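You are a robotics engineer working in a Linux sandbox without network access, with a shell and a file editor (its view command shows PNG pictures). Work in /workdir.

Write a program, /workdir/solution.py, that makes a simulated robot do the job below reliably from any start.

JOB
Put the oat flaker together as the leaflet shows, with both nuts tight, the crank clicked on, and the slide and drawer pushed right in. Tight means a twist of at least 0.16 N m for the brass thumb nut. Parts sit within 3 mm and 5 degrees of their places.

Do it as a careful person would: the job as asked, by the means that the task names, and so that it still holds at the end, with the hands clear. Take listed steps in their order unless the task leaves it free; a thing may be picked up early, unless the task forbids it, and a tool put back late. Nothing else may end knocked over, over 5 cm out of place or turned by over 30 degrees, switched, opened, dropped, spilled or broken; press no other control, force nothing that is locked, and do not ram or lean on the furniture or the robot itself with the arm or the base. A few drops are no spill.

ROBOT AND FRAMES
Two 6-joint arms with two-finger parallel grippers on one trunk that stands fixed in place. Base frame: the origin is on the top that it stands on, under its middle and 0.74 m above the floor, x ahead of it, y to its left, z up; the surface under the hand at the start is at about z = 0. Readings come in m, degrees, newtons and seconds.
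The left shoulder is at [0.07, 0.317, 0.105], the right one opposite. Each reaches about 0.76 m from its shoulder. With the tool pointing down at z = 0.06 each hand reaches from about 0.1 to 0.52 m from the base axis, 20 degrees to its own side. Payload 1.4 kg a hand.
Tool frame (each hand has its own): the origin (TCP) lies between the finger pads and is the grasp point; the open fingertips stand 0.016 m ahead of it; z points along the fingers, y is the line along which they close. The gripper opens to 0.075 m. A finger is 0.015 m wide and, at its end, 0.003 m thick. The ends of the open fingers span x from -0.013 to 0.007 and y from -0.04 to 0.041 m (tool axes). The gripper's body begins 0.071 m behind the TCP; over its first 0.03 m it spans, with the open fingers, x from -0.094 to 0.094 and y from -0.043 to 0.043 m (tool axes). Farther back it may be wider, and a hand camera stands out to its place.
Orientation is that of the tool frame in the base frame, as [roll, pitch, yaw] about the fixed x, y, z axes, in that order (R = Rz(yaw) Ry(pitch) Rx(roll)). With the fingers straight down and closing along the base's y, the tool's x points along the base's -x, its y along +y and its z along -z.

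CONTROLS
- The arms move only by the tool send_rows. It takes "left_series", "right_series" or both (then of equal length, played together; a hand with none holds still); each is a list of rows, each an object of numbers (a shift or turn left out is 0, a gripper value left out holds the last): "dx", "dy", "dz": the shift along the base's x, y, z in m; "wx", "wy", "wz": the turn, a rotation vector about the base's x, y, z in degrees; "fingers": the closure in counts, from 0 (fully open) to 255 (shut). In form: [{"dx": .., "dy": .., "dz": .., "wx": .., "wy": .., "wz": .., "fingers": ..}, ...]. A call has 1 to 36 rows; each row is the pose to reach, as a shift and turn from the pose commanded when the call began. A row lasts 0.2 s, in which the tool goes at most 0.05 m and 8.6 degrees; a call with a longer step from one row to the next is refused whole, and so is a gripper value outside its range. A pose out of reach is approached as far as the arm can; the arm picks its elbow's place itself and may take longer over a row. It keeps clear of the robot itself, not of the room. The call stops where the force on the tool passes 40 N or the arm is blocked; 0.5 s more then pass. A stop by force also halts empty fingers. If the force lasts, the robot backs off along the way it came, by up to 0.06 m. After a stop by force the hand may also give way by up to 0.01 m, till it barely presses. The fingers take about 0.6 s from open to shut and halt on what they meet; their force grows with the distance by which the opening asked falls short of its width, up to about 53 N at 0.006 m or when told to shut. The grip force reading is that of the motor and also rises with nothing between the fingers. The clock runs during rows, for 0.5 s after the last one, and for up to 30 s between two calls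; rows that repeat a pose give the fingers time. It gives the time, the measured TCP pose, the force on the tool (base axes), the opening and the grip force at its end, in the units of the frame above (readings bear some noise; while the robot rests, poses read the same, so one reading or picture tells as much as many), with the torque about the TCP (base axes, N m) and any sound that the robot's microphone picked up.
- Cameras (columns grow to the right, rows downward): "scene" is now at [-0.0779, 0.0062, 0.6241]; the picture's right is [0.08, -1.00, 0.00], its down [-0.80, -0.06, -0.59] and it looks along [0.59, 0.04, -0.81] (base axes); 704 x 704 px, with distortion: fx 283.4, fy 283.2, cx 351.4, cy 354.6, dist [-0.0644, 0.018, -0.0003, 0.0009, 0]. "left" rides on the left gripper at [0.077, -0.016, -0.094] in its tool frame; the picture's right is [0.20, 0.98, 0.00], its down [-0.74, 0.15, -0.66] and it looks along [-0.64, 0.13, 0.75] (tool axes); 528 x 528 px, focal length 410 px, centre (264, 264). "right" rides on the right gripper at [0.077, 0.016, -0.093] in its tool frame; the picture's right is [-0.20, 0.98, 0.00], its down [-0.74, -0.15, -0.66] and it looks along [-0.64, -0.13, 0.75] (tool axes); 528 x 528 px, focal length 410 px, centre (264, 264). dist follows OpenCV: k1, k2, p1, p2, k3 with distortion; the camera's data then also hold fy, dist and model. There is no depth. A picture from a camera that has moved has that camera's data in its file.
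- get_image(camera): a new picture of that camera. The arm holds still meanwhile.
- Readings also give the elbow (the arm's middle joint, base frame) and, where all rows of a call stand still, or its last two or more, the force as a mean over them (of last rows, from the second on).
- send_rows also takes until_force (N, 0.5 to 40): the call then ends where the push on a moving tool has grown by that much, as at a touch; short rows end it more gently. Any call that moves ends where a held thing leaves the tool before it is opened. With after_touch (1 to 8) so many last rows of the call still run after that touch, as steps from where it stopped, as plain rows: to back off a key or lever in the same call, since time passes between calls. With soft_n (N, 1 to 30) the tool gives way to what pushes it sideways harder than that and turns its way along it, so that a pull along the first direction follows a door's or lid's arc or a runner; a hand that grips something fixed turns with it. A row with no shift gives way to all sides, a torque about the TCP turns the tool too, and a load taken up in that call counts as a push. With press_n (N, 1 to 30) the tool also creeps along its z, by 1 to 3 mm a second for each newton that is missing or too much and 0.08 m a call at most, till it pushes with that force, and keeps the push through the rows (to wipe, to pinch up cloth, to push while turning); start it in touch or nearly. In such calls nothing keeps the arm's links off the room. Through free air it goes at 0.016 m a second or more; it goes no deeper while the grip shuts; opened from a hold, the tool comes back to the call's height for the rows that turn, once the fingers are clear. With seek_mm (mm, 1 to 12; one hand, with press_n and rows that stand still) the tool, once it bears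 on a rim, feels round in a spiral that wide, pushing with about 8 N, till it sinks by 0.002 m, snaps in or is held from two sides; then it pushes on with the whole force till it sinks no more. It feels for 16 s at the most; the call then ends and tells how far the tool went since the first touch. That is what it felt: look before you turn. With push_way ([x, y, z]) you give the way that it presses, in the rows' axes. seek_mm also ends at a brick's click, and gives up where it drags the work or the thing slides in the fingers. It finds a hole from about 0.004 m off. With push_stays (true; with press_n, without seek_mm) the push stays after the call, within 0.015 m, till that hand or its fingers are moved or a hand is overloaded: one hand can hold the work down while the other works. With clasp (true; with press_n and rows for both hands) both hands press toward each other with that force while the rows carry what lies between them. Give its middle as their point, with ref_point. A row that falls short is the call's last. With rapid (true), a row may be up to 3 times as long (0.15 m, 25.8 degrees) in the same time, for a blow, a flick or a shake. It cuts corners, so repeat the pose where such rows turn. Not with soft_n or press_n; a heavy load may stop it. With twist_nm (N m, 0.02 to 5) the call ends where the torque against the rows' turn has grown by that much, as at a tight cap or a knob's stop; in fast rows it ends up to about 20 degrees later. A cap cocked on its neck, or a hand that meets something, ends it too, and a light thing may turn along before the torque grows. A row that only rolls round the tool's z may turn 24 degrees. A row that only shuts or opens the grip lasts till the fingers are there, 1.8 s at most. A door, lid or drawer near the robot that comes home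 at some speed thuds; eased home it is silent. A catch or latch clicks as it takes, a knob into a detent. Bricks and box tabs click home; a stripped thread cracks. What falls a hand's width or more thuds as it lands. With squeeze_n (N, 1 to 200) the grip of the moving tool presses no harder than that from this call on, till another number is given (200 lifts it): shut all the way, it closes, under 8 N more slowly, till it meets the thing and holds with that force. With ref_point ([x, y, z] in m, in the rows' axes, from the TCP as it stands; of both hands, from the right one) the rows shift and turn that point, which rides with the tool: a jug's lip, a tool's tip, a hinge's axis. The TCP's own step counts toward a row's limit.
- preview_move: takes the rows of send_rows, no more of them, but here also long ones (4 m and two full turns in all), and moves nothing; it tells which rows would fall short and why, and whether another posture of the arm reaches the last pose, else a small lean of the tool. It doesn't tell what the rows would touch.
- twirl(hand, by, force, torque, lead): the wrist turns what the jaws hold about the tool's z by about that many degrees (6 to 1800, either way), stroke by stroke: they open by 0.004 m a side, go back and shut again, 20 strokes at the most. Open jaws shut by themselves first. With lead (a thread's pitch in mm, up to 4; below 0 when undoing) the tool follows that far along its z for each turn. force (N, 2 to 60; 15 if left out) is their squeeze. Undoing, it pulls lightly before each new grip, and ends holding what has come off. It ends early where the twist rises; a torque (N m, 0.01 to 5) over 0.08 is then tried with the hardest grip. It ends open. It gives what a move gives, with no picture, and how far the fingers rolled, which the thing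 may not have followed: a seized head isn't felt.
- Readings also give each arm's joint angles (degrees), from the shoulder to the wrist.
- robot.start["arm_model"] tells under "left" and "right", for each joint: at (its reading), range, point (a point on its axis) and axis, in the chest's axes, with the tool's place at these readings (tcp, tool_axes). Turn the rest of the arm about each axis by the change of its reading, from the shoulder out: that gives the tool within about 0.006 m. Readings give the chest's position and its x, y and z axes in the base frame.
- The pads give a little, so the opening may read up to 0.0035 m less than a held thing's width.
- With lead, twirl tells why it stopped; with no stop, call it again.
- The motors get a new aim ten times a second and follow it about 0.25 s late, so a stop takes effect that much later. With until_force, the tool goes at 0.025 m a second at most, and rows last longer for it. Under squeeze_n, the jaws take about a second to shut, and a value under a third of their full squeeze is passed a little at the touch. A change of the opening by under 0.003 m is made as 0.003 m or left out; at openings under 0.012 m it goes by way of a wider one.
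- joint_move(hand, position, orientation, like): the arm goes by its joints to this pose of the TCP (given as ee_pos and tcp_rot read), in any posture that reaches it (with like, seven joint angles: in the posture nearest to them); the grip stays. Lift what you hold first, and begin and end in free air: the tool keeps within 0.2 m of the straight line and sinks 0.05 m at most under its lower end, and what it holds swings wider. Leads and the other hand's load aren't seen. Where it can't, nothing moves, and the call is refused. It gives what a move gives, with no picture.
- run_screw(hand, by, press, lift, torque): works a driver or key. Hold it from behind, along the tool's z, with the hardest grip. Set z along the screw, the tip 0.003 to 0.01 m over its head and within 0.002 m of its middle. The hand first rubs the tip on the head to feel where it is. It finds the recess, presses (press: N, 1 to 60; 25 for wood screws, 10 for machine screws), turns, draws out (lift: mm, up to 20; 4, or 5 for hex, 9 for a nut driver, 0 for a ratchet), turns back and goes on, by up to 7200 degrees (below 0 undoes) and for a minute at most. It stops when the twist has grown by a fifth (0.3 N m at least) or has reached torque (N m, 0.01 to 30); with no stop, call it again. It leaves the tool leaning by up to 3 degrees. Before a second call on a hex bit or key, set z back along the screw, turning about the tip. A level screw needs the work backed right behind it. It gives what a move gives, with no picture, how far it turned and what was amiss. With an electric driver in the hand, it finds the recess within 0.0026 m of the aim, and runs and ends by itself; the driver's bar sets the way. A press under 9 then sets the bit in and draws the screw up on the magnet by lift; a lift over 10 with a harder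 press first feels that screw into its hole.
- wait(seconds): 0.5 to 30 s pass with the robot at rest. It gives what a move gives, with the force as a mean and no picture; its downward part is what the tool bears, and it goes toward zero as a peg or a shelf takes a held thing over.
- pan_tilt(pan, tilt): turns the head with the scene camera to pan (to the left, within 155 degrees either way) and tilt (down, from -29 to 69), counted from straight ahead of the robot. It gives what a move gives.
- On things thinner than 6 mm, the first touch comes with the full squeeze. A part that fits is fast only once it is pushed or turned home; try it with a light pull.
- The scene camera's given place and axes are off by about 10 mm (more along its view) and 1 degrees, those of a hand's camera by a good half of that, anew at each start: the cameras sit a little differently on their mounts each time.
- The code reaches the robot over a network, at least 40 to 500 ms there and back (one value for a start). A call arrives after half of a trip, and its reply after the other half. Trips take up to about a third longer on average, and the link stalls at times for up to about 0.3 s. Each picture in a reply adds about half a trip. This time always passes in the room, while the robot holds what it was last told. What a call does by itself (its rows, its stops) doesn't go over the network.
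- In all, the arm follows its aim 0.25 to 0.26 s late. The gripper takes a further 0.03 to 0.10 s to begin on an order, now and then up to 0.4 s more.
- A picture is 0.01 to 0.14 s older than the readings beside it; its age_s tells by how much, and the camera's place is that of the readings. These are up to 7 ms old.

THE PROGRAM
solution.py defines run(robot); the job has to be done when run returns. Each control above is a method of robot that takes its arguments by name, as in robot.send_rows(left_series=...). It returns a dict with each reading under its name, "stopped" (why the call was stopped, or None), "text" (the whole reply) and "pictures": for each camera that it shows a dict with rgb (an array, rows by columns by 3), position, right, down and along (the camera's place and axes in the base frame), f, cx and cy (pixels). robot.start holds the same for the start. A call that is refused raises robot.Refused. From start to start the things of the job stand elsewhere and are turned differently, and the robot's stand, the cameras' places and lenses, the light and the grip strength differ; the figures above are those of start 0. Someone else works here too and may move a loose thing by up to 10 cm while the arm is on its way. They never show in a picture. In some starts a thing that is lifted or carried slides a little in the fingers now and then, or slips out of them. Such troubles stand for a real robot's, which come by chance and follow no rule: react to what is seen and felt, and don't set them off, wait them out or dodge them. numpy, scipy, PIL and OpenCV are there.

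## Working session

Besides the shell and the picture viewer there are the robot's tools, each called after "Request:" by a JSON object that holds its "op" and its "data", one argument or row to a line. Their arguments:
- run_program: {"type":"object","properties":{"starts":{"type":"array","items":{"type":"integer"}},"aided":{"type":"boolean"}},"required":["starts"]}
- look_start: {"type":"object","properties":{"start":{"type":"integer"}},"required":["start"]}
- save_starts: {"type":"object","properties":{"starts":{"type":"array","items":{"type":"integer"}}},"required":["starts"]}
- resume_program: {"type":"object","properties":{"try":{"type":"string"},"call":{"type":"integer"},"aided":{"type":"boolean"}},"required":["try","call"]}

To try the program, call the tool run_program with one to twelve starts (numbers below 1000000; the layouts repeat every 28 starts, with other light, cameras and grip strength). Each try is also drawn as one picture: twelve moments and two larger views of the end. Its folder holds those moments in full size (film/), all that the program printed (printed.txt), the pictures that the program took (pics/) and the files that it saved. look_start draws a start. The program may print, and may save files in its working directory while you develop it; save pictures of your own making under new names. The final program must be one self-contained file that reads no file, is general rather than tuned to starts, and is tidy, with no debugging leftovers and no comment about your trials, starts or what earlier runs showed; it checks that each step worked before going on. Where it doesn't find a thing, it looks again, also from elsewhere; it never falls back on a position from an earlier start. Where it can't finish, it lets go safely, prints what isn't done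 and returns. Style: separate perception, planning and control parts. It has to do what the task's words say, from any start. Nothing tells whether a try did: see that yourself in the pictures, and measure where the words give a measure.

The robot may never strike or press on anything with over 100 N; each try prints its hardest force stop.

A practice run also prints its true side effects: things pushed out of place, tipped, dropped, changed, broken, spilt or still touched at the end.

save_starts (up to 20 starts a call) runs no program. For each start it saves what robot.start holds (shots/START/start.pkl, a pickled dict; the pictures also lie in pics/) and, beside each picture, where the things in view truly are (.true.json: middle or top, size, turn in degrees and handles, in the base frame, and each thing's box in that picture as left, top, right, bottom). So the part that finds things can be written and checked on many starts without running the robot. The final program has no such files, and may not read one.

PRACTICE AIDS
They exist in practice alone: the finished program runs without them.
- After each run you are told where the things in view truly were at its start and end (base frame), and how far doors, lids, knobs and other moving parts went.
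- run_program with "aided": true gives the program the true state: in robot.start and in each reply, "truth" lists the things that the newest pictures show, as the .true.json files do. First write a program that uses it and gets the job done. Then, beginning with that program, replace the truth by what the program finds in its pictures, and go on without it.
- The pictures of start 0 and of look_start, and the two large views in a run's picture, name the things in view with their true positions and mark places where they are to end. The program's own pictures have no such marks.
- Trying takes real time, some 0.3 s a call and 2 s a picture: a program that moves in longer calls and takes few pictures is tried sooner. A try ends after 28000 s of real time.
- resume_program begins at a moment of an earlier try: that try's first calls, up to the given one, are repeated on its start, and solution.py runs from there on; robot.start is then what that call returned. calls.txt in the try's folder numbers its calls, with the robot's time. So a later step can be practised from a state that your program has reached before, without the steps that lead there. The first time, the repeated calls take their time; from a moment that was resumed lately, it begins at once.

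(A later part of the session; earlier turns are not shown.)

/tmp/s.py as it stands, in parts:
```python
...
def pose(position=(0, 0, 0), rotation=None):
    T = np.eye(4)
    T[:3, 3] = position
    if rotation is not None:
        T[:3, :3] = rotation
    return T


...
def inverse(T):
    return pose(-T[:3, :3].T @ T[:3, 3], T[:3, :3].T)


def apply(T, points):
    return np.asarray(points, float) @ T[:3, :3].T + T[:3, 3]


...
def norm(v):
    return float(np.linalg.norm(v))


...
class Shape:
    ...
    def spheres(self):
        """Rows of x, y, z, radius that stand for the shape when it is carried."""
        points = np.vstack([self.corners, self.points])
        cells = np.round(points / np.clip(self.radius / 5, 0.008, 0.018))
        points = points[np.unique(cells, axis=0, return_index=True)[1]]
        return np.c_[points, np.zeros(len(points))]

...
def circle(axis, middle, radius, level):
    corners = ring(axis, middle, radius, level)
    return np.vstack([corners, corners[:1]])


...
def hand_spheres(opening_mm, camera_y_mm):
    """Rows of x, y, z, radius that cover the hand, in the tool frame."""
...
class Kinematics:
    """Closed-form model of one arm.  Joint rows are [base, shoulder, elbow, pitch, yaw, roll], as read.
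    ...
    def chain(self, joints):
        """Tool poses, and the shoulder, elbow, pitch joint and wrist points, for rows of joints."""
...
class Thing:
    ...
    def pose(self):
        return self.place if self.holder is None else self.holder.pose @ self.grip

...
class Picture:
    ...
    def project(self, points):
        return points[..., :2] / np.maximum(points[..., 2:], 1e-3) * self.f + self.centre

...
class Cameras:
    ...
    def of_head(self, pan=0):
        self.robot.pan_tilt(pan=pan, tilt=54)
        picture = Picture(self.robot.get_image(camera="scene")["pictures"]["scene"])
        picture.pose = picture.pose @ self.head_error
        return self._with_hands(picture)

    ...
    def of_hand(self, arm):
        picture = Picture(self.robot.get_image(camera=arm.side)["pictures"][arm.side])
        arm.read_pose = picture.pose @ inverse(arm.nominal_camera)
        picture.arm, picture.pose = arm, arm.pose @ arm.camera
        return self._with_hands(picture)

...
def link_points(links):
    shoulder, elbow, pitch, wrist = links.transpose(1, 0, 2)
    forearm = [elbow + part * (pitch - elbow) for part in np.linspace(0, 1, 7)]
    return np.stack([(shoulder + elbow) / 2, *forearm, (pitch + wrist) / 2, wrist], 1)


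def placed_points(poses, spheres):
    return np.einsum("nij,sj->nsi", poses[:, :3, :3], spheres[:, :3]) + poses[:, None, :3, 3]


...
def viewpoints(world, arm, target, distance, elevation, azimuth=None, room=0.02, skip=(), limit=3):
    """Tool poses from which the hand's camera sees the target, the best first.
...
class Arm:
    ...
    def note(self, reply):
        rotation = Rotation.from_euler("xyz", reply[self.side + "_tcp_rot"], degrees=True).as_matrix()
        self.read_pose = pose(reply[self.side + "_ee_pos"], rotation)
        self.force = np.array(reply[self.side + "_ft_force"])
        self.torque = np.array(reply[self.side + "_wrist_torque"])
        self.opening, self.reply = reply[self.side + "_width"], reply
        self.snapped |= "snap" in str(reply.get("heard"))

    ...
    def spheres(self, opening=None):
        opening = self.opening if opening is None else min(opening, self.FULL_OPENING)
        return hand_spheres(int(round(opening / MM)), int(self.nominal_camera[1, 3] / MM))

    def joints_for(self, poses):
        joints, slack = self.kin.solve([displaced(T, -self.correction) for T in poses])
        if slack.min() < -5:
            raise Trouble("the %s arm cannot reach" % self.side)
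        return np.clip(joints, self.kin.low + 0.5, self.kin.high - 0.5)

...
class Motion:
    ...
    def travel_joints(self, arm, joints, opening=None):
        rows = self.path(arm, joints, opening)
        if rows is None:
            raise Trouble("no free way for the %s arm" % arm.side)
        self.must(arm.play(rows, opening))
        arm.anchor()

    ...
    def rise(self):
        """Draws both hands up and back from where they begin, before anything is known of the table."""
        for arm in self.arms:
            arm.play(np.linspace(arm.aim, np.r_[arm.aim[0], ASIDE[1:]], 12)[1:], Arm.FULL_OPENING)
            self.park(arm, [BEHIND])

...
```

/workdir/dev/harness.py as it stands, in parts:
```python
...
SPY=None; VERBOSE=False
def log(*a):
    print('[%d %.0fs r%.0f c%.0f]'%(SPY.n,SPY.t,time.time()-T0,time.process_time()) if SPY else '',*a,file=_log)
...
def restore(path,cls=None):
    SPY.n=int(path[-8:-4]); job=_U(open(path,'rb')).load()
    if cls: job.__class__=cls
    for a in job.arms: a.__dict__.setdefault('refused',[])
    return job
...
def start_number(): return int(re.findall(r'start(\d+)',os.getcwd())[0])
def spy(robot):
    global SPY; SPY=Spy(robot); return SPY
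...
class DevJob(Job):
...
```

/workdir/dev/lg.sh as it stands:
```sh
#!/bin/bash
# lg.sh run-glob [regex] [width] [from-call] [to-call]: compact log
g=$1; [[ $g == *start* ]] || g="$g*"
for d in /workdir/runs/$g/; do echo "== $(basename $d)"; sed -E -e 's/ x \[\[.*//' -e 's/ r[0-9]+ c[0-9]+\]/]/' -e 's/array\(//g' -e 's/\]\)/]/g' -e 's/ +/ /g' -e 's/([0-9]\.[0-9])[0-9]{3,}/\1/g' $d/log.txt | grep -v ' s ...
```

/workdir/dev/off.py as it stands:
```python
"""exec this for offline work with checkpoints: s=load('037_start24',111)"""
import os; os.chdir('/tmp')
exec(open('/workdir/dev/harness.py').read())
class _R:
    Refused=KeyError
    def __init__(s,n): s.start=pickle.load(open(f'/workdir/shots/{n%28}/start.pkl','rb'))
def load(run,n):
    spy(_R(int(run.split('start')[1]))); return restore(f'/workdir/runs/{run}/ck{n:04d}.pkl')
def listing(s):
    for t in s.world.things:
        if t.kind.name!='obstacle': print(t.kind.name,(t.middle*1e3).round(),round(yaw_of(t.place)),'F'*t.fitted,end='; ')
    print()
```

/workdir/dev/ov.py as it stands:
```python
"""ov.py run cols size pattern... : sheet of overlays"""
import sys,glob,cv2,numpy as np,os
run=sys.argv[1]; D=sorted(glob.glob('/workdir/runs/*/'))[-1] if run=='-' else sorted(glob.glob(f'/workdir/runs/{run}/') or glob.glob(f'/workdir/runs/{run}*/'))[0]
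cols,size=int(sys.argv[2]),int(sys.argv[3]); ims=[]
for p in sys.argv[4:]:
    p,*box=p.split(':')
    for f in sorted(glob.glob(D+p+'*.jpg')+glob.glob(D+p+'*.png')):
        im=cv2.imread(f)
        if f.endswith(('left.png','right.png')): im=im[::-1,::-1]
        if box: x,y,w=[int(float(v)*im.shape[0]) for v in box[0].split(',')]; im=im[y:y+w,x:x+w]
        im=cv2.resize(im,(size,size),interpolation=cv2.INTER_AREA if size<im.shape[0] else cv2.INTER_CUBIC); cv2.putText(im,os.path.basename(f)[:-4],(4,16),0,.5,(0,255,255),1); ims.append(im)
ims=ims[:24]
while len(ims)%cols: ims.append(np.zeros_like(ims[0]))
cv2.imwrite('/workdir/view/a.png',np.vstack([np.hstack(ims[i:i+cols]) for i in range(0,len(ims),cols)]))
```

View /workdir/view/a.png

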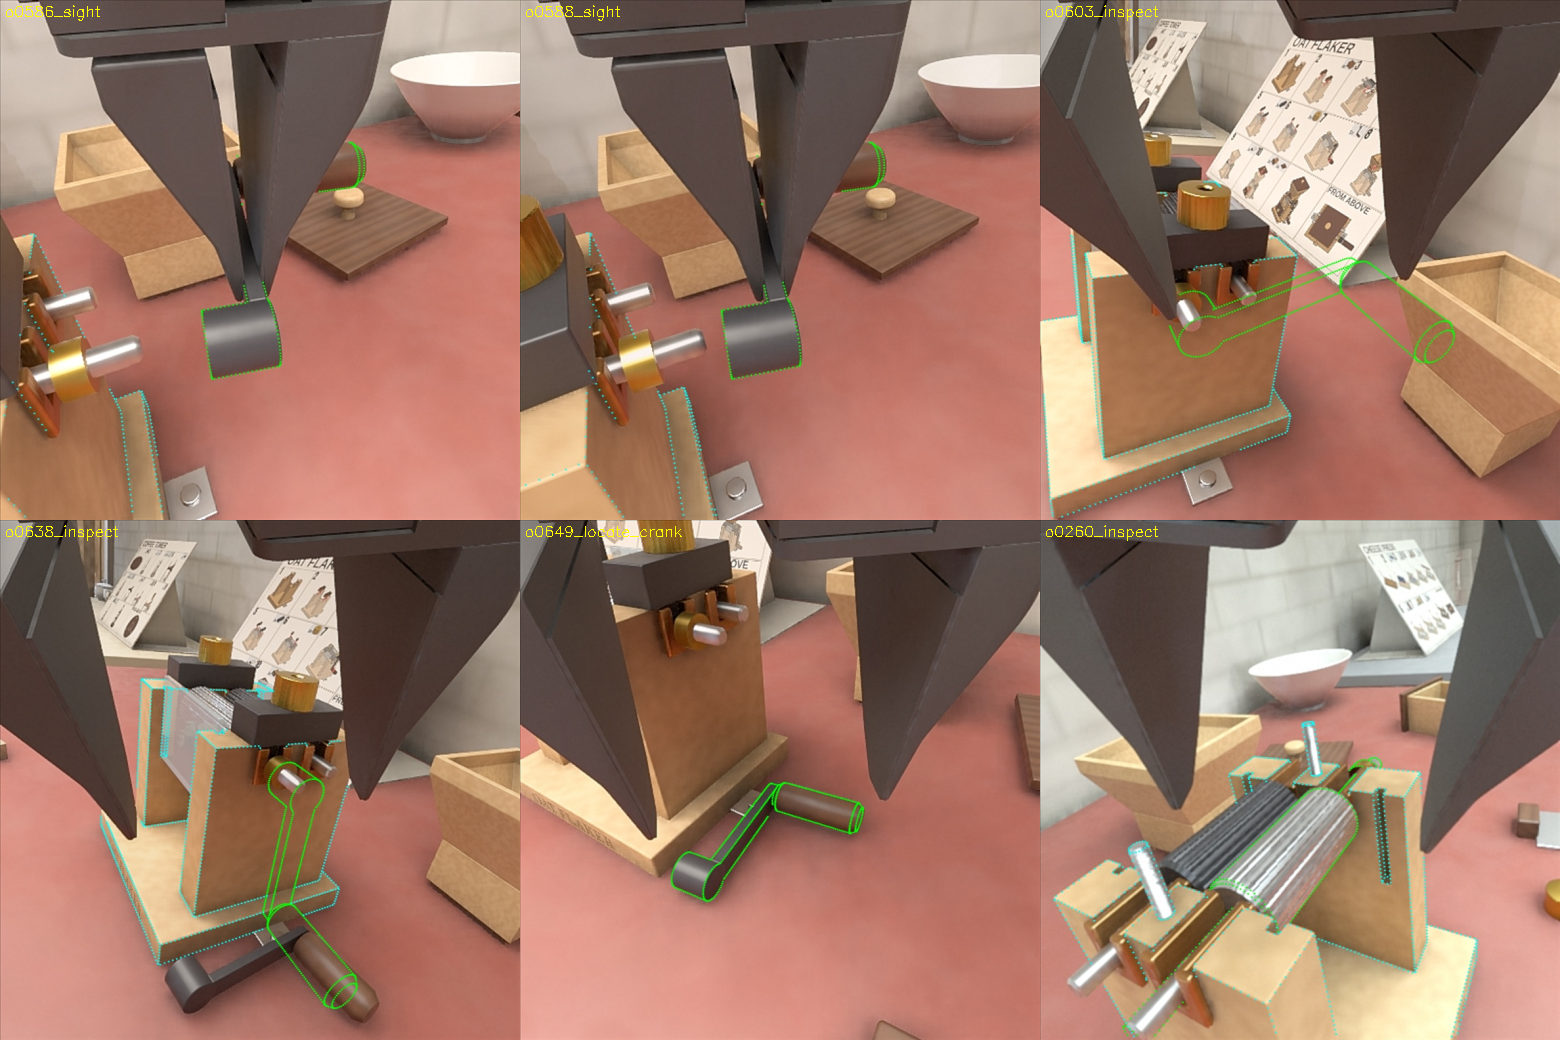

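```bash
cd /workdir; dev/lg.sh 037_start7 'push|ODD|error crank' 170 506 530;  dev/lg.sh 037_start4 'push|ODD|call|error|TROUB|moves|CHECK|entered|sunk|hover|closed' 170 500 725 | grep -v 'call send\|ODD.*leant'
```

```text
== 037_start7
[523 1134s] push 4 [-0.68 2.39 2.34 0.35 -0.27 -0.14] [ 0.6 -3.7 0.1]
[524 1136s] push 10 [ 0.05 3.82 2.46 0.73 -0.37 -0.03] [-0.6 -7. -0.4]
[525 1137s] ODD send_rows {'heard': 'snap'}
[525 1137s] push 14 [ 0.65 5.91 2.79 1.18 -0.47 -0.09] [ -0.9 -10.9 0.3]
[529 1141s] error crank [ 0.82 1.84 0.22 1.92 108.82 -0.1 ]
== 037_start4
[513 1183s] CHECKPOINT right nut
[517 1194s] moves crank [403.92 -72.48 9.99] [('right', 33, [ 0.26, -0. , -0.97], [315.21, 18.43])]
[521 1201s] closed 4.8 6.0 [ 0.03 1.08 0.75 0.04 0.11 -0.16] [ 1.3 -0.3 2.4]
[527 1206s] hover [-0.73 -0.26 1.57 0.47 -0.45 -0.02]
[528 1210s] entered 0 short -2.9 [ 0.79 2.89 1.4 0.68 -0.19 -0.47] [-2.7 -3.2 -3.3]
[529 1211s] sunk 1.5 short 1.6 [ 0.9 -1.65 1.06 -0.37 -0.06 -0.35] [-3.1 -3.9 -4.8]
[530 1213s] sunk 3 short -1.1 [ 1.13 1.1 0.53 0.03 -0.15 0.09] [-1.4 0.4 0. ]
[532 1215s] push 4 [ 0.29 3.77 0.64 0.56 -0.15 0.26] [-1.5 -4.2 -1. ]
[534 1219s] TROUBLE crank an arm was stopped: stopped in row 4 (right hand): the arm was blocked; the commanded pose is now the measured one
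[541 1232s] moves crank [140.51 0.95 10. ] [('left', 33, [ 0.26, -0. , -0.97], [315.21, 18.43])]
[546 1248s] closed 4.8 6.0 [-2.16 0.6 -1.21 -0.35 -1.03 0.01] [0.5 0.3 1.9]
[552 1254s] hover [-0.72 -0.53 -6.11 0.47 1.03 -0.16]
[553 1258s] entered 0 short 4.7 [ 0.32 -4.75 -4.65 -0.64 0.56 -0.32] [ 2.9 -5.7 0.6]
[556 1260s] hover [-1.03 0.02 -5.32 0.66 0.93 -0.18]
[557 1264s] entered 1 short 4.5 [ 0.38 -4.47 -0.56 -1.33 0.02 -0.54] [ 0.9 -5.3 2.7]
[560 1266s] hover [-0.46 -0.41 -6.25 0.65 1.03 -0.27]
[561 1270s] entered 2 short 5.4 [ 1.04 -5.41 -3.7 -0.66 0.42 -0.17] [ 2. -5.6 1.7]
[564 1272s] hover [-0.44 -0.9 -1.75 0.1 0.37 -0.16]
[565 1276s] entered 3 short 5.4 [-1.11 -5.4 -3.41 -0.67 0.53 -0.27] [ 1.8 -5.7 1.5]
[568 1278s] hover [ 0.35 1.56 -5.75 0.68 0.68 -0.12]
[569 1282s] entered 4 short 2.6 [ 0.67 -2.64 -1.35 -0.84 0.23 -0.26] [ 0.2 -2.8 0.6]
[570 1283s] sunk 1.5 short 8.2 [ 0.15 -8.2 0.31 -2.02 0.26 -0.3 ] [ 2. -4.6 2.8]
[571 1285s] sunk 3 short 0.5 [-0.02 -0.46 0.41 -0.69 0.09 -0.43] [ 0.9 -1.1 2.2]
[573 1287s] push 4 [-0.43 4.31 0.42 0.35 0.07 -0.14] [ 0.4 -3.4 1.6]
[574 1289s] push 10 [-1.12 6.3 0.47 0.82 0.48 -0.2 ] [ 0. -9.3 0.1]
[575 1290s] ODD send_rows {'heard': 'snap'}
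[575 1290s] push 14 [-1.49 8.43 0.75 1.3 0.48 -0.28] [ -1.3 -10.6 -0.6]
[579 1295s] error crank [-0.74 1.82 2.66 0.27 97.67 2.21]
[583 1308s] error crank [ -0.36 1.44 2.04 1.04 106.53 1.49]
[583 1308s] CHECKPOINT crank
[590 1334s] moves hopper [575.28 24.73 56.09] [('right', 61, [ 0.54, 0.54, -0.64], [ 440., -200.]), ('right', 41, [ 0.01, 0.77, -0.64], [331.4 , 98.33])]
[594 1341s] closed 8.7 5.9 [10.08 9.45 0.52 -1.93 2.25 1.23] [ 1.5 -0.1 0.6]
[603 1354s] moves hopper [ 447.39 -168.51 56.1 ] [('right', 41, [ 0.01, 0.77, -0.64], [331.4 , 98.33])]
[607 1364s] closed 5.7 5.9 [ 1. 1.23 0.31 -0.09 0.44 0.05] [-0.8 0.6 2.7]
[617 1378s] hover [-0.66 -0.53 -3.85 -0.35 0.51 -0.17]
[618 1381s] entered 0 short 2.7 [ 1.87 1.8 2.72 0.52 -0.3 -0.13] [1.8 1.9 1.9]
[619 1382s] sunk 1.5 short 0.7 [ 1.87 1.9 0.72 0.52 -0.3 -0.13] [2.2 1.9 1.3]
[624 1385s] error hopper [ 0.95 0.51 -0.16 0.14 0.17 0.83]
[624 1385s] CHECKPOINT hopper
[628 1396s] moves slide [ 246.4 -197.16 8.61] [('right', 14, [-0.16, 0.07, -0.98], [111.04, 112. ]), ('left', 6, [ 0.5 , 0. , -0.87], [250.43, 98.27])]
[632 1404s] closed 29.3 28.8 [ 0.03 0.4 -1.02 0.23 -0.02 -0.09] [1.1 0.6 1.4]
[635 1408s] TROUBLE slide an arm was stopped: stopped in row 9 (right hand): the arm was blocked; the commanded pose is now the measured one
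[642 1418s] moves slide [ 440.81 -219.89 8.6 ] [('right', 12, [ 0., 0., -1.], [108.65, 100. ]), ('left', 6, [ 0.5 , 0. , -0.87], [250.43, 98.27])]
[646 1424s] closed 29.3 28.8 [-0.41 0.22 -0.13 -0.13 0.07 -0.16] [-2.1 -0.2 -0.8]
[656 1455s] moves slide [130.33 99.38 8.6 ] [('left', 6, [ 0.5 , 0. , -0.87], [250.43, 98.27])]
[657 1461s] TROUBLE slide an arm was stopped: the left forearm leant on something, up to 25 N
[660 1464s] moves slide [137.06 100.47 8.61] [('left', 7, [ 0.5 , 0. , -0.87], [250.43, 98.27])]
[662 1476s] TROUBLE slide an arm was stopped: left hand out of reach, approached as far as the arm can
[665 1479s] moves slide [136.07 101.23 8.6 ] [('left', 12, [ 0., 0., -1.], [128. , 28.96]), ('left', 6, [ 0.5 , 0. , -0.87], [250.43, 98.27])]
[669 1489s] closed 29.3 28.8 [-1.1 -0.79 -0.01 0.15 -0.35 -0.15] [ 0.2 -0.4 2.6]
[679 1511s] moves slide [138.16 2.85 8.6 ] [('left', 6, [ 0.5 , 0. , -0.87], [250.43, 98.27])]
[684 1528s] closed 29.3 28.8 [-1.57 2.01 -0.79 -0.31 0.05 -0.12] [-0.6 0.8 3.4]
[694 1542s] hover [-6.56 0.09 -1.9 -0.12 0.18 -0.13]
[695 1547s] entered 0 short 5.9 [-6.13 2.57 -1.67 0.89 1.32 -0.6 ] [-1.7 1.9 -2.3]
[699 1550s] hover [ 1.3 1.06 0.12 0.38 0.44 -0.41]
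[700 1554s] ODD send_rows {'heard': 'thud'}
[700 1554s] entered 1 short 0.2 [-0.27 0.26 -1.29 0.09 -0.04 -0.13] [-1.1 1. -2. ]
[701 1557s] sunk 1.5 short -0.2 [ 0.15 -0.93 0.08 -0.28 -0.02 -0.02] [-2.1 0.7 -4. ]
[706 1560s] error slide [-29.82 -0.79 -1.81 0.36 -0.4 0.73]
[713 1579s] pushed 3 None [ 4.16 5.51 -2.03 0.48 -0.37 1.8 ] [-1. 0.2 -1.3]
[720 1601s] TROUBLE slide the slide is not in its place
```

```bash
cd /workdir; ls runs/037_start4 | grep -E '^o0(59|63|69|70)' | tr '\n' ' '; python3 dev/ov.py 037_start4 4 400 o0592_bef o0596_s o0634_s o0692_sight. o0692_sight_b o0694_sight. o0694_sight_b o0699_sight. o0699_sight_b o0706_inspect. o0706_inspect_b 2>&1 | tail -1; sed -i "s#glob.glob(D+p+'\*.jpg')#glob.glob(D+p+'*jpg')#" dev/ov.py;  python3 dev/ov.py 037_start4 4 400 o0592_bef o0596_s o0634_s o0692_sight. o0692_sight_b o0694_sight. o0694_sight_b o0699_sight. o0699_sight_b o0706_inspect. o0706_inspect_b
```

```text
o0592_before_grasp.jpg o0596_sight.jpg o0630_before_grasp.jpg o0634_sight.jpg o0691_sight.jpg o0691_sight_b.jpg o0694_sight.jpg o0694_sight_b.jpg o0699_sight.jpg o0699_sight_b.jpg o0706_inspect.jpg o0706_inspect_b.jpg 
```

View /workdir/view/a.png

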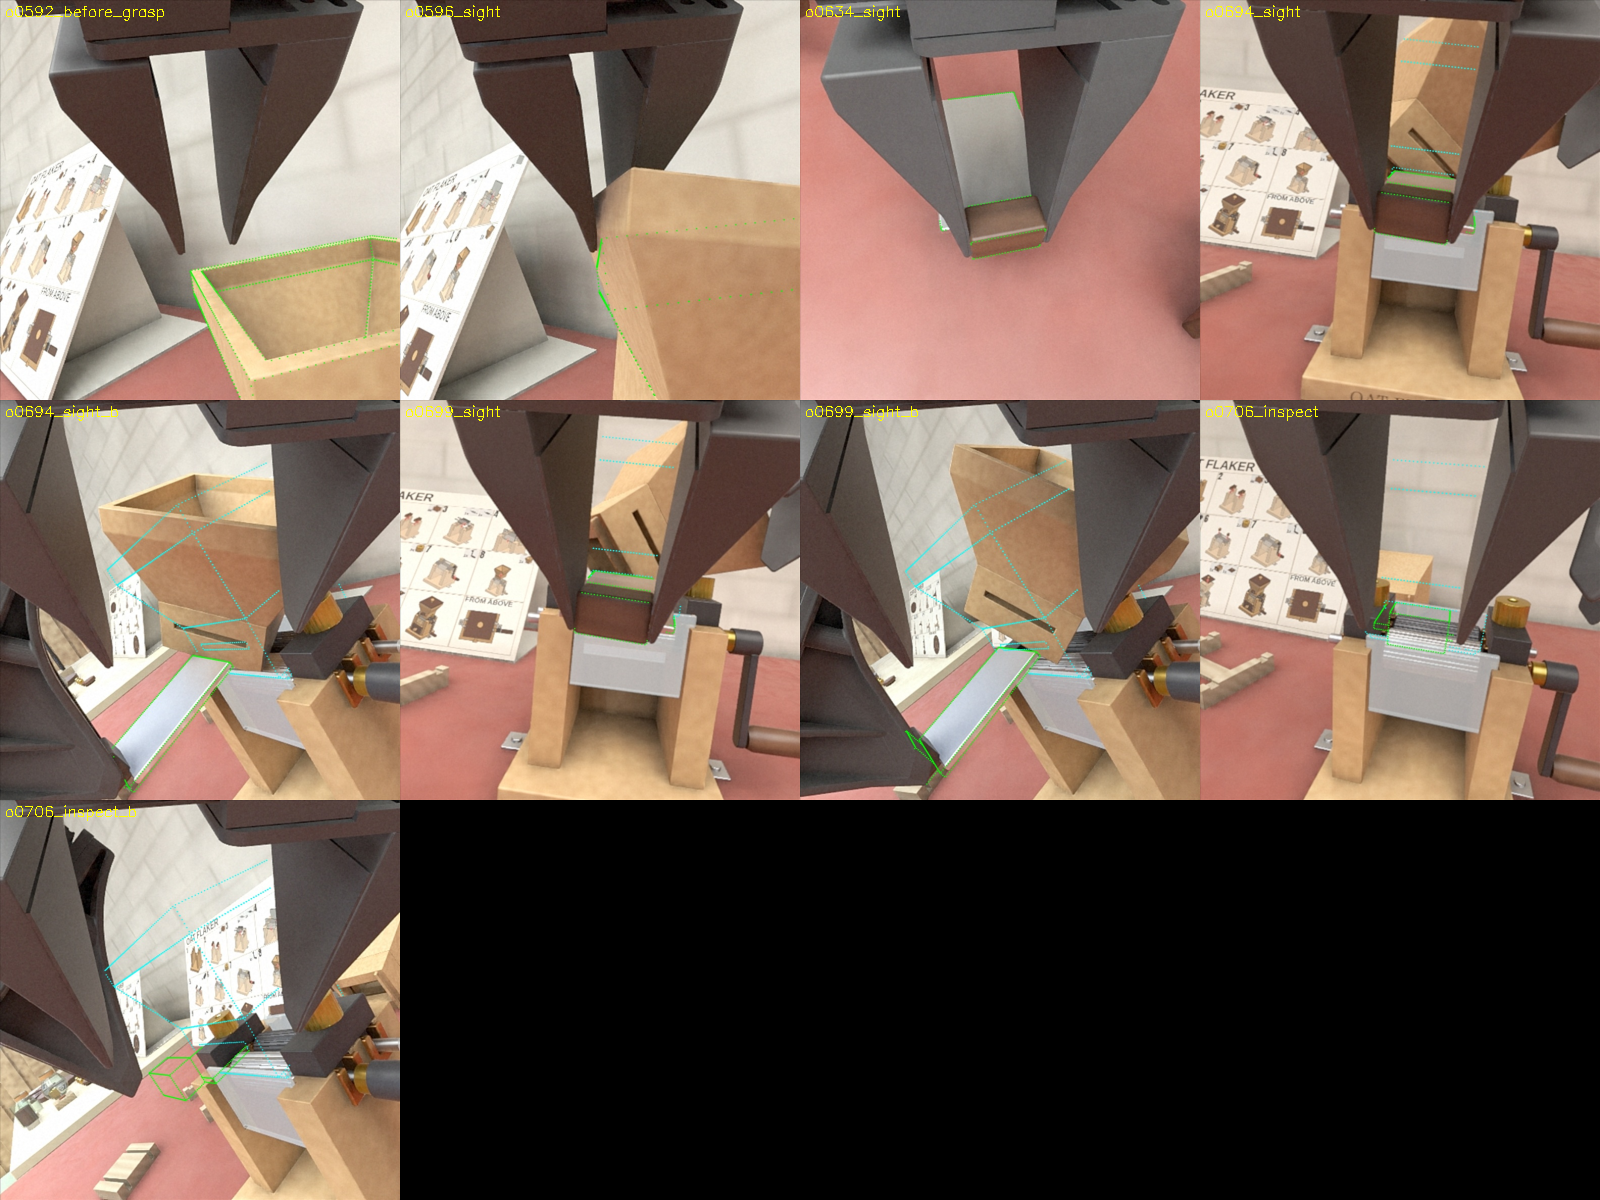

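```bash
cd /workdir; cp dev/exp1.py dev/full.py; cat > dev/exp1.py <<'EOF'
exec(open('/workdir/dev/harness.py').read())
def run(robot):
    robot=spy(robot); n=start_number()
    ck={24:'037_start24/ck0111',4:'037_start4/ck0624'}[n]
    s=restore('/workdir/runs/%s.pkl'%ck)
    for a in s.arms: a.note(robot.start); a.correction=np.zeros(6); log(a.side,a.joints,a.pose[:3,3]*1e3,a.pose[:3,2])
    p=s.cameras.of_head(30 if n==24 else 10)
    im=(255*(p.rgb/255)**.7).astype(np.uint8); im=cv2.resize(im,None,fx=2,fy=2,interpolation=cv2.INTER_CUBIC); raw=im.copy()
    for a in s.arms:
        T,L=a.kin.chain(a.joints); sp=a.spheres(); sp=sp[sp[:,3]>.01]
        for c,r in list(zip(link_points(L)[0],LINK_RADII))+list(zip(placed_points(T,sp)[0],sp[:,3])):
            v=apply(inverse(p.pose),c); u=p.project(v)*2; cv2.circle(im,(int(u[0]),int(u[1])),int(2*r*p.f/v[2]),(0,255,0),1,cv2.LINE_AA)
    cv2.imwrite('o_links.jpg',im[...,::-1]); cv2.imwrite('o_raw.jpg',raw[...,::-1])
EOF
```

```text
(no output)
```

Request:
{"op": "resume_program", "data": {
  "try": "037_start24",
  "call": 118
}}

```text
start 24: the program ran to its end; ended at 240 s after 2 calls; force stops 0; side effects: flaker bush1 is still touched; picture: runs/038_start24/film.png
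truly, at the start (base frame, m): bronze bush middle [0.147, 0.086, 0.011], turned 61.0 degrees; bronze bush middle [0.176, 0.234, 0.011], turned -120.0 degrees; bronze bush middle [0.207, -0.001, 0.011], turned 134.0 degrees; bronze bush middle [0.496, 0.136, 0.011], turned -130.0 degrees; long roller middle [0.391, 0.359, 0.024], turned -163.0 degrees; short roller middle [0.449, 0.383, 0.024], turned 17.0 degrees; clear guard middle [0.166, 0.454, 0.035], turned -98.0 degrees; clear guard middle [0.214, 0.447, 0.035], turned -98.0 degrees; bearing clamp middle [0.308, 0.55, 0.012], turned -88.0 degrees; oat hopper middle [0.625, 0.095, 0.056], turned 168.0 degrees; feed slide middle [0.423, -0.182, 0.009], turned -14.0 degrees; hopper lid middle [0.639, -0.176, 0.02], turned -29.0 degrees; flake drawer middle [0.36, -0.321, 0.029], turned -60.0 degrees; brass thumb nut middle [0.221, 0.103, 0.008], turned -40.0 degrees; brass thumb nut middle [0.234, -0.157, 0.008], turned -100.0 degrees; flaker crank middle [0.364, -0.067, 0.01], turned 0.0 degrees
truly, at the end (base frame, m): bronze bush middle [0.176, 0.234, 0.011], turned -120.0 degrees; bronze bush middle [0.365, 0.049, 0.119], turned -90.0 degrees; bronze bush middle [0.365, 0.151, 0.119], turned -90.0 degrees; long roller middle [0.391, 0.359, 0.024], turned -163.0 degrees; short roller middle [0.449, 0.383, 0.024], turned 17.0 degrees; oat hopper middle [0.625, 0.095, 0.056], turned 168.0 degrees; feed slide middle [0.423, -0.182, 0.009], turned -14.0 degrees; hopper lid middle [0.639, -0.176, 0.02], turned -29.0 degrees; flake drawer middle [0.36, -0.321, 0.029], turned -60.0 degrees; brass thumb nut middle [0.221, 0.103, 0.008], turned -40.0 degrees; brass thumb nut middle [0.234, -0.157, 0.008], turned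 -100.0 degrees; flaker crank middle [0.364, -0.067, 0.01], turned 0.0 degrees; roller rest middle [0.419, 0.374, 0.012], turned -73.0 degrees; follower middle [0.275, -0.875, 0.02], turned -90.0 degrees
```

```bash
cd /workdir; cat runs/038_start24/log.txt; python3 -c "
import cv2,numpy as np
a=cv2.imread('runs/038_start24/o_links.jpg')[300:1300,200:1100]; b=cv2.imread('runs/038_start24/o_raw.jpg')[300:1300,200:1100]
cv2.imwrite('view/a.png',np.hstack([a,b]))"
```

```text
[111 237s r174 c2] left [-29.18   2.51 129.39  65.57  93.21  -1.02] [180.35 236.38  35.84] [-0.27  0.15 -0.95]
[111 237s r174 c2] right [-85.31  -5.1   85.48  60.34  89.55  -0.16] [ 103.87 -657.7   268.91] [ 0.12 -0.68 -0.72]
[112 239s r176 c2]   ODD pan_tilt {'the left forearm leant on something, up to 28 N': ''}
```

View /workdir/view/a.png

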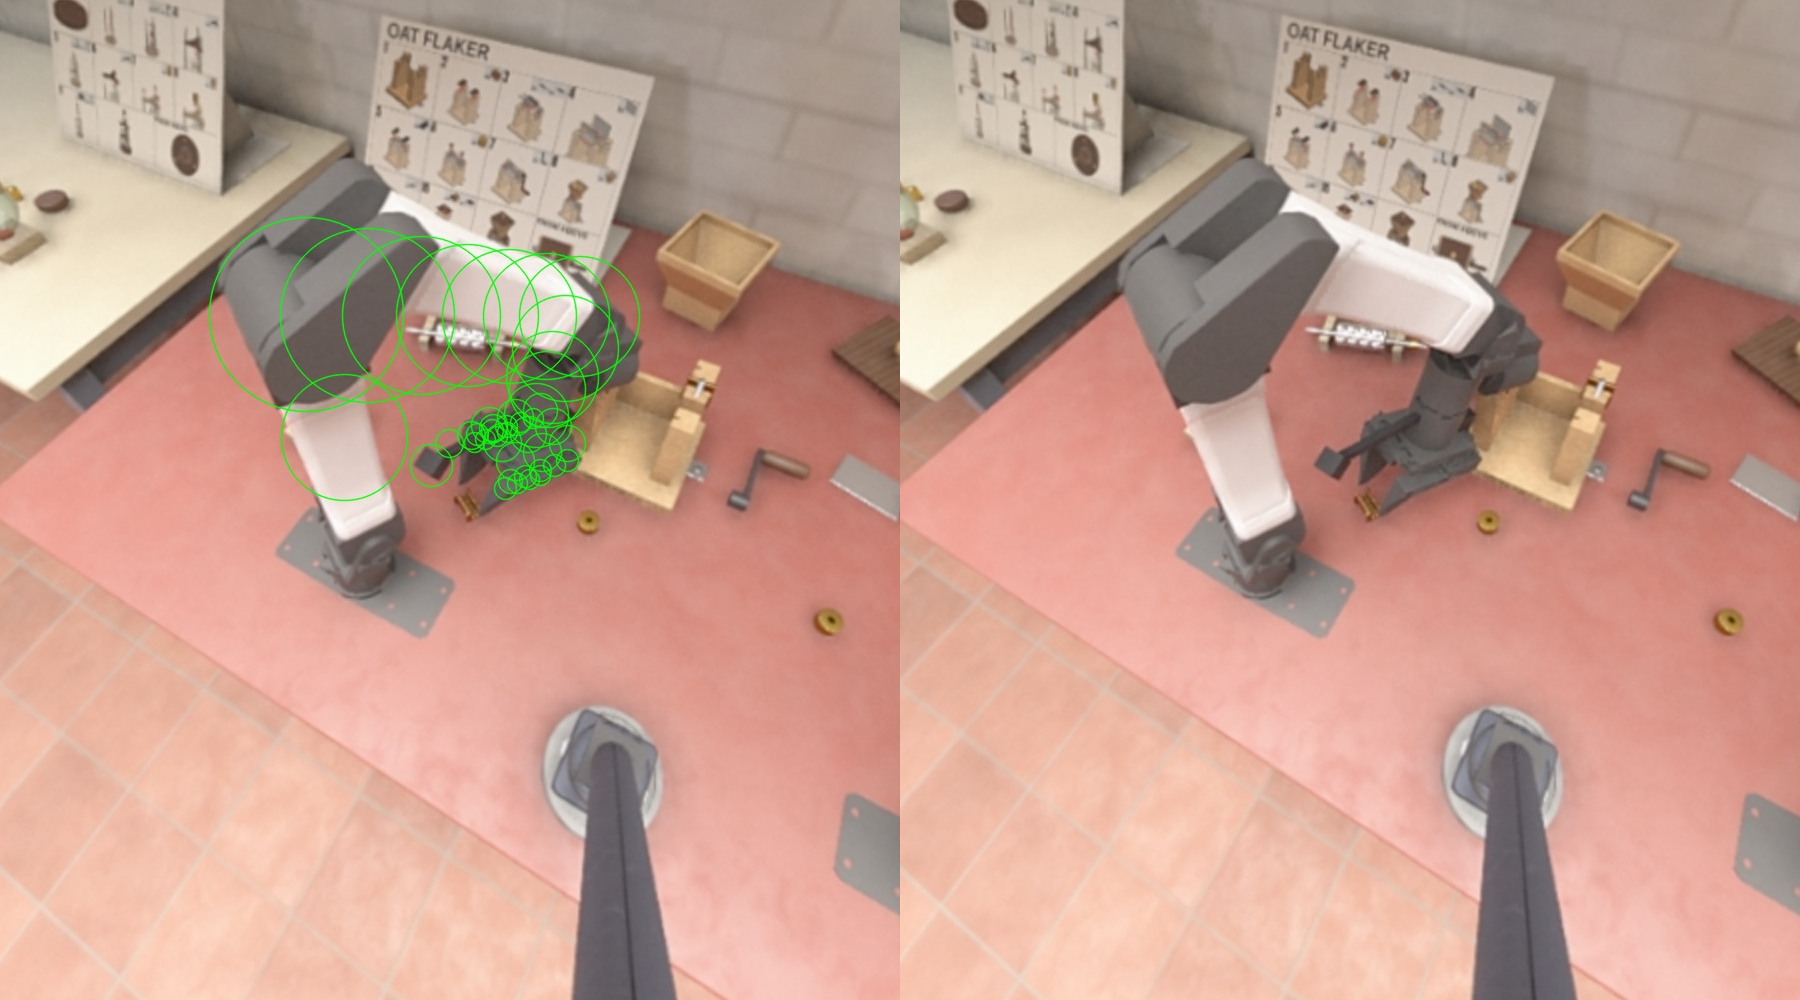

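```bash
cd /workdir; cat > dev/exp1.py <<'EOF'
exec(open('/workdir/dev/harness.py').read())
def run(robot):
    robot=spy(robot); s=DevJob(robot); s.rise(); out=[]
    L,R=s.arms
    def shot(f):
        p=f(); out.append((p.rgb.astype(np.uint8),p.pose,p.f,p.centre,L.joints))
    s.travel_joints(L,np.array([0,0,70,45,90,0.]))
    for target,d,el,az in (((.33,.3,.4),.38,0,90),((.15,.3,.33),.45,5,95)):
        for T in viewpoints(s.world,R,np.array(target),d,el,az,0.02)[:1]:
            s.travel_joints(R,R.joints_for([T])[0]); shot(lambda:s.cameras.of_hand(R))
    s.travel_joints(L,np.array([-50,0,70,45,90,0.]))
    for T in viewpoints(s.world,R,np.array((.27,.05,.36)),.35,0,130,0.02)[:1]:
        s.travel_joints(R,R.joints_for([T])[0]); shot(lambda:s.cameras.of_hand(R))
    s.travel_joints(L,np.array([-50,10,70,-10,90,0.]))
    shot(lambda:s.cameras.of_head(15))
    pickle.dump(out,open('arm.pkl','wb'))
EOF
```

```text
(no output)
```

Request:
{"op": "run_program", "data": {
  "starts": [16]
}}

```text
start 16: the program ran to its end; ended at 42 s after 17 calls; force stops 0; side effects: none; picture: runs/039_start16/film.png
truly, at the start (base frame, m): bronze bush middle [0.162, 0.149, 0.011], turned 32.0 degrees; bronze bush middle [0.254, 0.206, 0.011], turned -108.0 degrees; bronze bush middle [0.468, 0.038, 0.011], turned 79.0 degrees; bronze bush middle [0.457, 0.405, 0.011], turned -159.0 degrees; long roller middle [0.434, 0.17, 0.024], turned -169.0 degrees; short roller middle [0.494, 0.188, 0.024], turned 11.0 degrees; clear guard middle [0.354, 0.324, 0.035], turned -90.0 degrees; bearing clamp middle [0.259, 0.35, 0.012], turned 135.0 degrees; clear guard middle [0.402, 0.324, 0.035], turned -90.0 degrees; oat hopper middle [0.461, -0.175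, 0.056], turned -173.0 degrees; feed slide middle [0.321, -0.31, 0.009], turned 51.0 degrees; hopper lid middle [0.563, -0.343, 0.02], turned -79.0 degrees; flake drawer middle [0.283, -0.439, 0.029], turned -98.0 degrees; brass thumb nut middle [0.191, -0.179, 0.008], turned 128.0 degrees; brass thumb nut middle [0.164, -0.232, 0.008], turned -99.0 degrees; flaker crank middle [0.307, -0.202, 0.01], turned 3.0 degrees
truly, at the end (base frame, m): bronze bush middle [0.162, 0.149, 0.011], turned 32.0 degrees; bronze bush middle [0.254, 0.206, 0.011], turned -108.0 degrees; bronze bush middle [0.468, 0.038, 0.011], turned 79.0 degrees; bronze bush middle [0.457, 0.405, 0.011], turned -159.0 degrees; long roller middle [0.434, 0.17, 0.024], turned -169.0 degrees; short roller middle [0.494, 0.188, 0.024], turned 11.0 degrees; clear guard middle [0.354, 0.324, 0.035], turned -90.0 degrees; bearing clamp middle [0.259, 0.35, 0.012], turned 135.0 degrees; clear guard middle [0.402, 0.324, 0.035], turned -90.0 degrees; bearing clamp middle [0.247, 0.439, 0.012], turned -9.0 degrees; oat hopper middle [0.461, -0.175, 0.056], turned -173.0 degrees; feed slide middle [0.321, -0.31, 0.009], turned 51.0 degrees; hopper lid middle [0.563, -0.343, 0.02], turned -79.0 degrees; flake drawer middle [0.283, -0.439, 0.029], turned -98.0 degrees; brass thumb nut middle [0.191, -0.179, 0.008], turned 128.0 degrees; brass thumb nut middle [0.164, -0.232, 0.008], turned -99.0 degrees
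```

```bash
cd /workdir; cat > /tmp/t.py <<'EOF'
exec(open('/workdir/dev/off.py').read())
spy(_R(16)); kin=Kinematics(SPY.start['arm_model']['left'],Kinematics.USUAL_ERRORS)
ROWS=np.array([(0,0,0,45),(0,50,0,42),(0,100,0,42),(0,150,0,42),(0,200,0,42),(1,0,0,56),(1,20,35,50),(1,55,45,50),(1,95,38,42),(1,135,28,42),(1,175,18,42),(1,215,9,42),(2,0,0,48),(2,35,40,40),(2,74,0,38),(2,74,40,38),(2,74,65,36)],float)
def lp(links):
    k=ROWS[:,0].astype(int); along=links[:,1:]-links[:,:-1]; along/=np.linalg.norm(along,axis=2,keepdims=True)
    side=np.cross(along[:,0],along[:,1]); side/=np.linalg.norm(side,axis=1,keepdims=True)
    out=np.cross(along,side[:,None])
    return links[:,k]+MM*(ROWS[:,1:2]*along[:,k]+ROWS[:,2:3]*out[:,k])
ims=[]
for rgb,P,f,c,q in pickle.load(open('/workdir/runs/039_start16/arm.pkl','rb')):
    k=1.5 if len(rgb)==528 else 2.5
    im=cv2.resize((255*(rgb/255)**.55).astype(np.uint8),None,fx=k,fy=k,interpolation=cv2.INTER_CUBIC)
    T,L=kin.chain(q); sp=hand_spheres(75,-16); sp=sp[sp[:,3]>.013]
    for cc,r,col in [(a,b,(0,255,0)) for a,b in zip(lp(L)[0],ROWS[:,3]*MM)]+[(a,b,(0,255,255)) for a,b in zip(placed_points(T,sp)[0],sp[:,3])]:
        v=apply(inverse(P),cc); u=(v[:2]/v[2]*f+c)*k
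        if v[2]>.05: cv2.circle(im,(int(u[0]),int(u[1])),int(k*r*f/v[2]),col,1,cv2.LINE_AA)
    ims.append(im[::-1,::-1] if len(rgb)==528 else im[250:1042,400:1192])
while len(ims)<4: ims.append(0*ims[0])
cv2.imwrite('/workdir/view/a.png',np.vstack([np.hstack(ims[:2]),np.hstack(ims[2:4])])[...,::-1])
EOF
python3 /tmp/t.py
```

```text
(no output)
```

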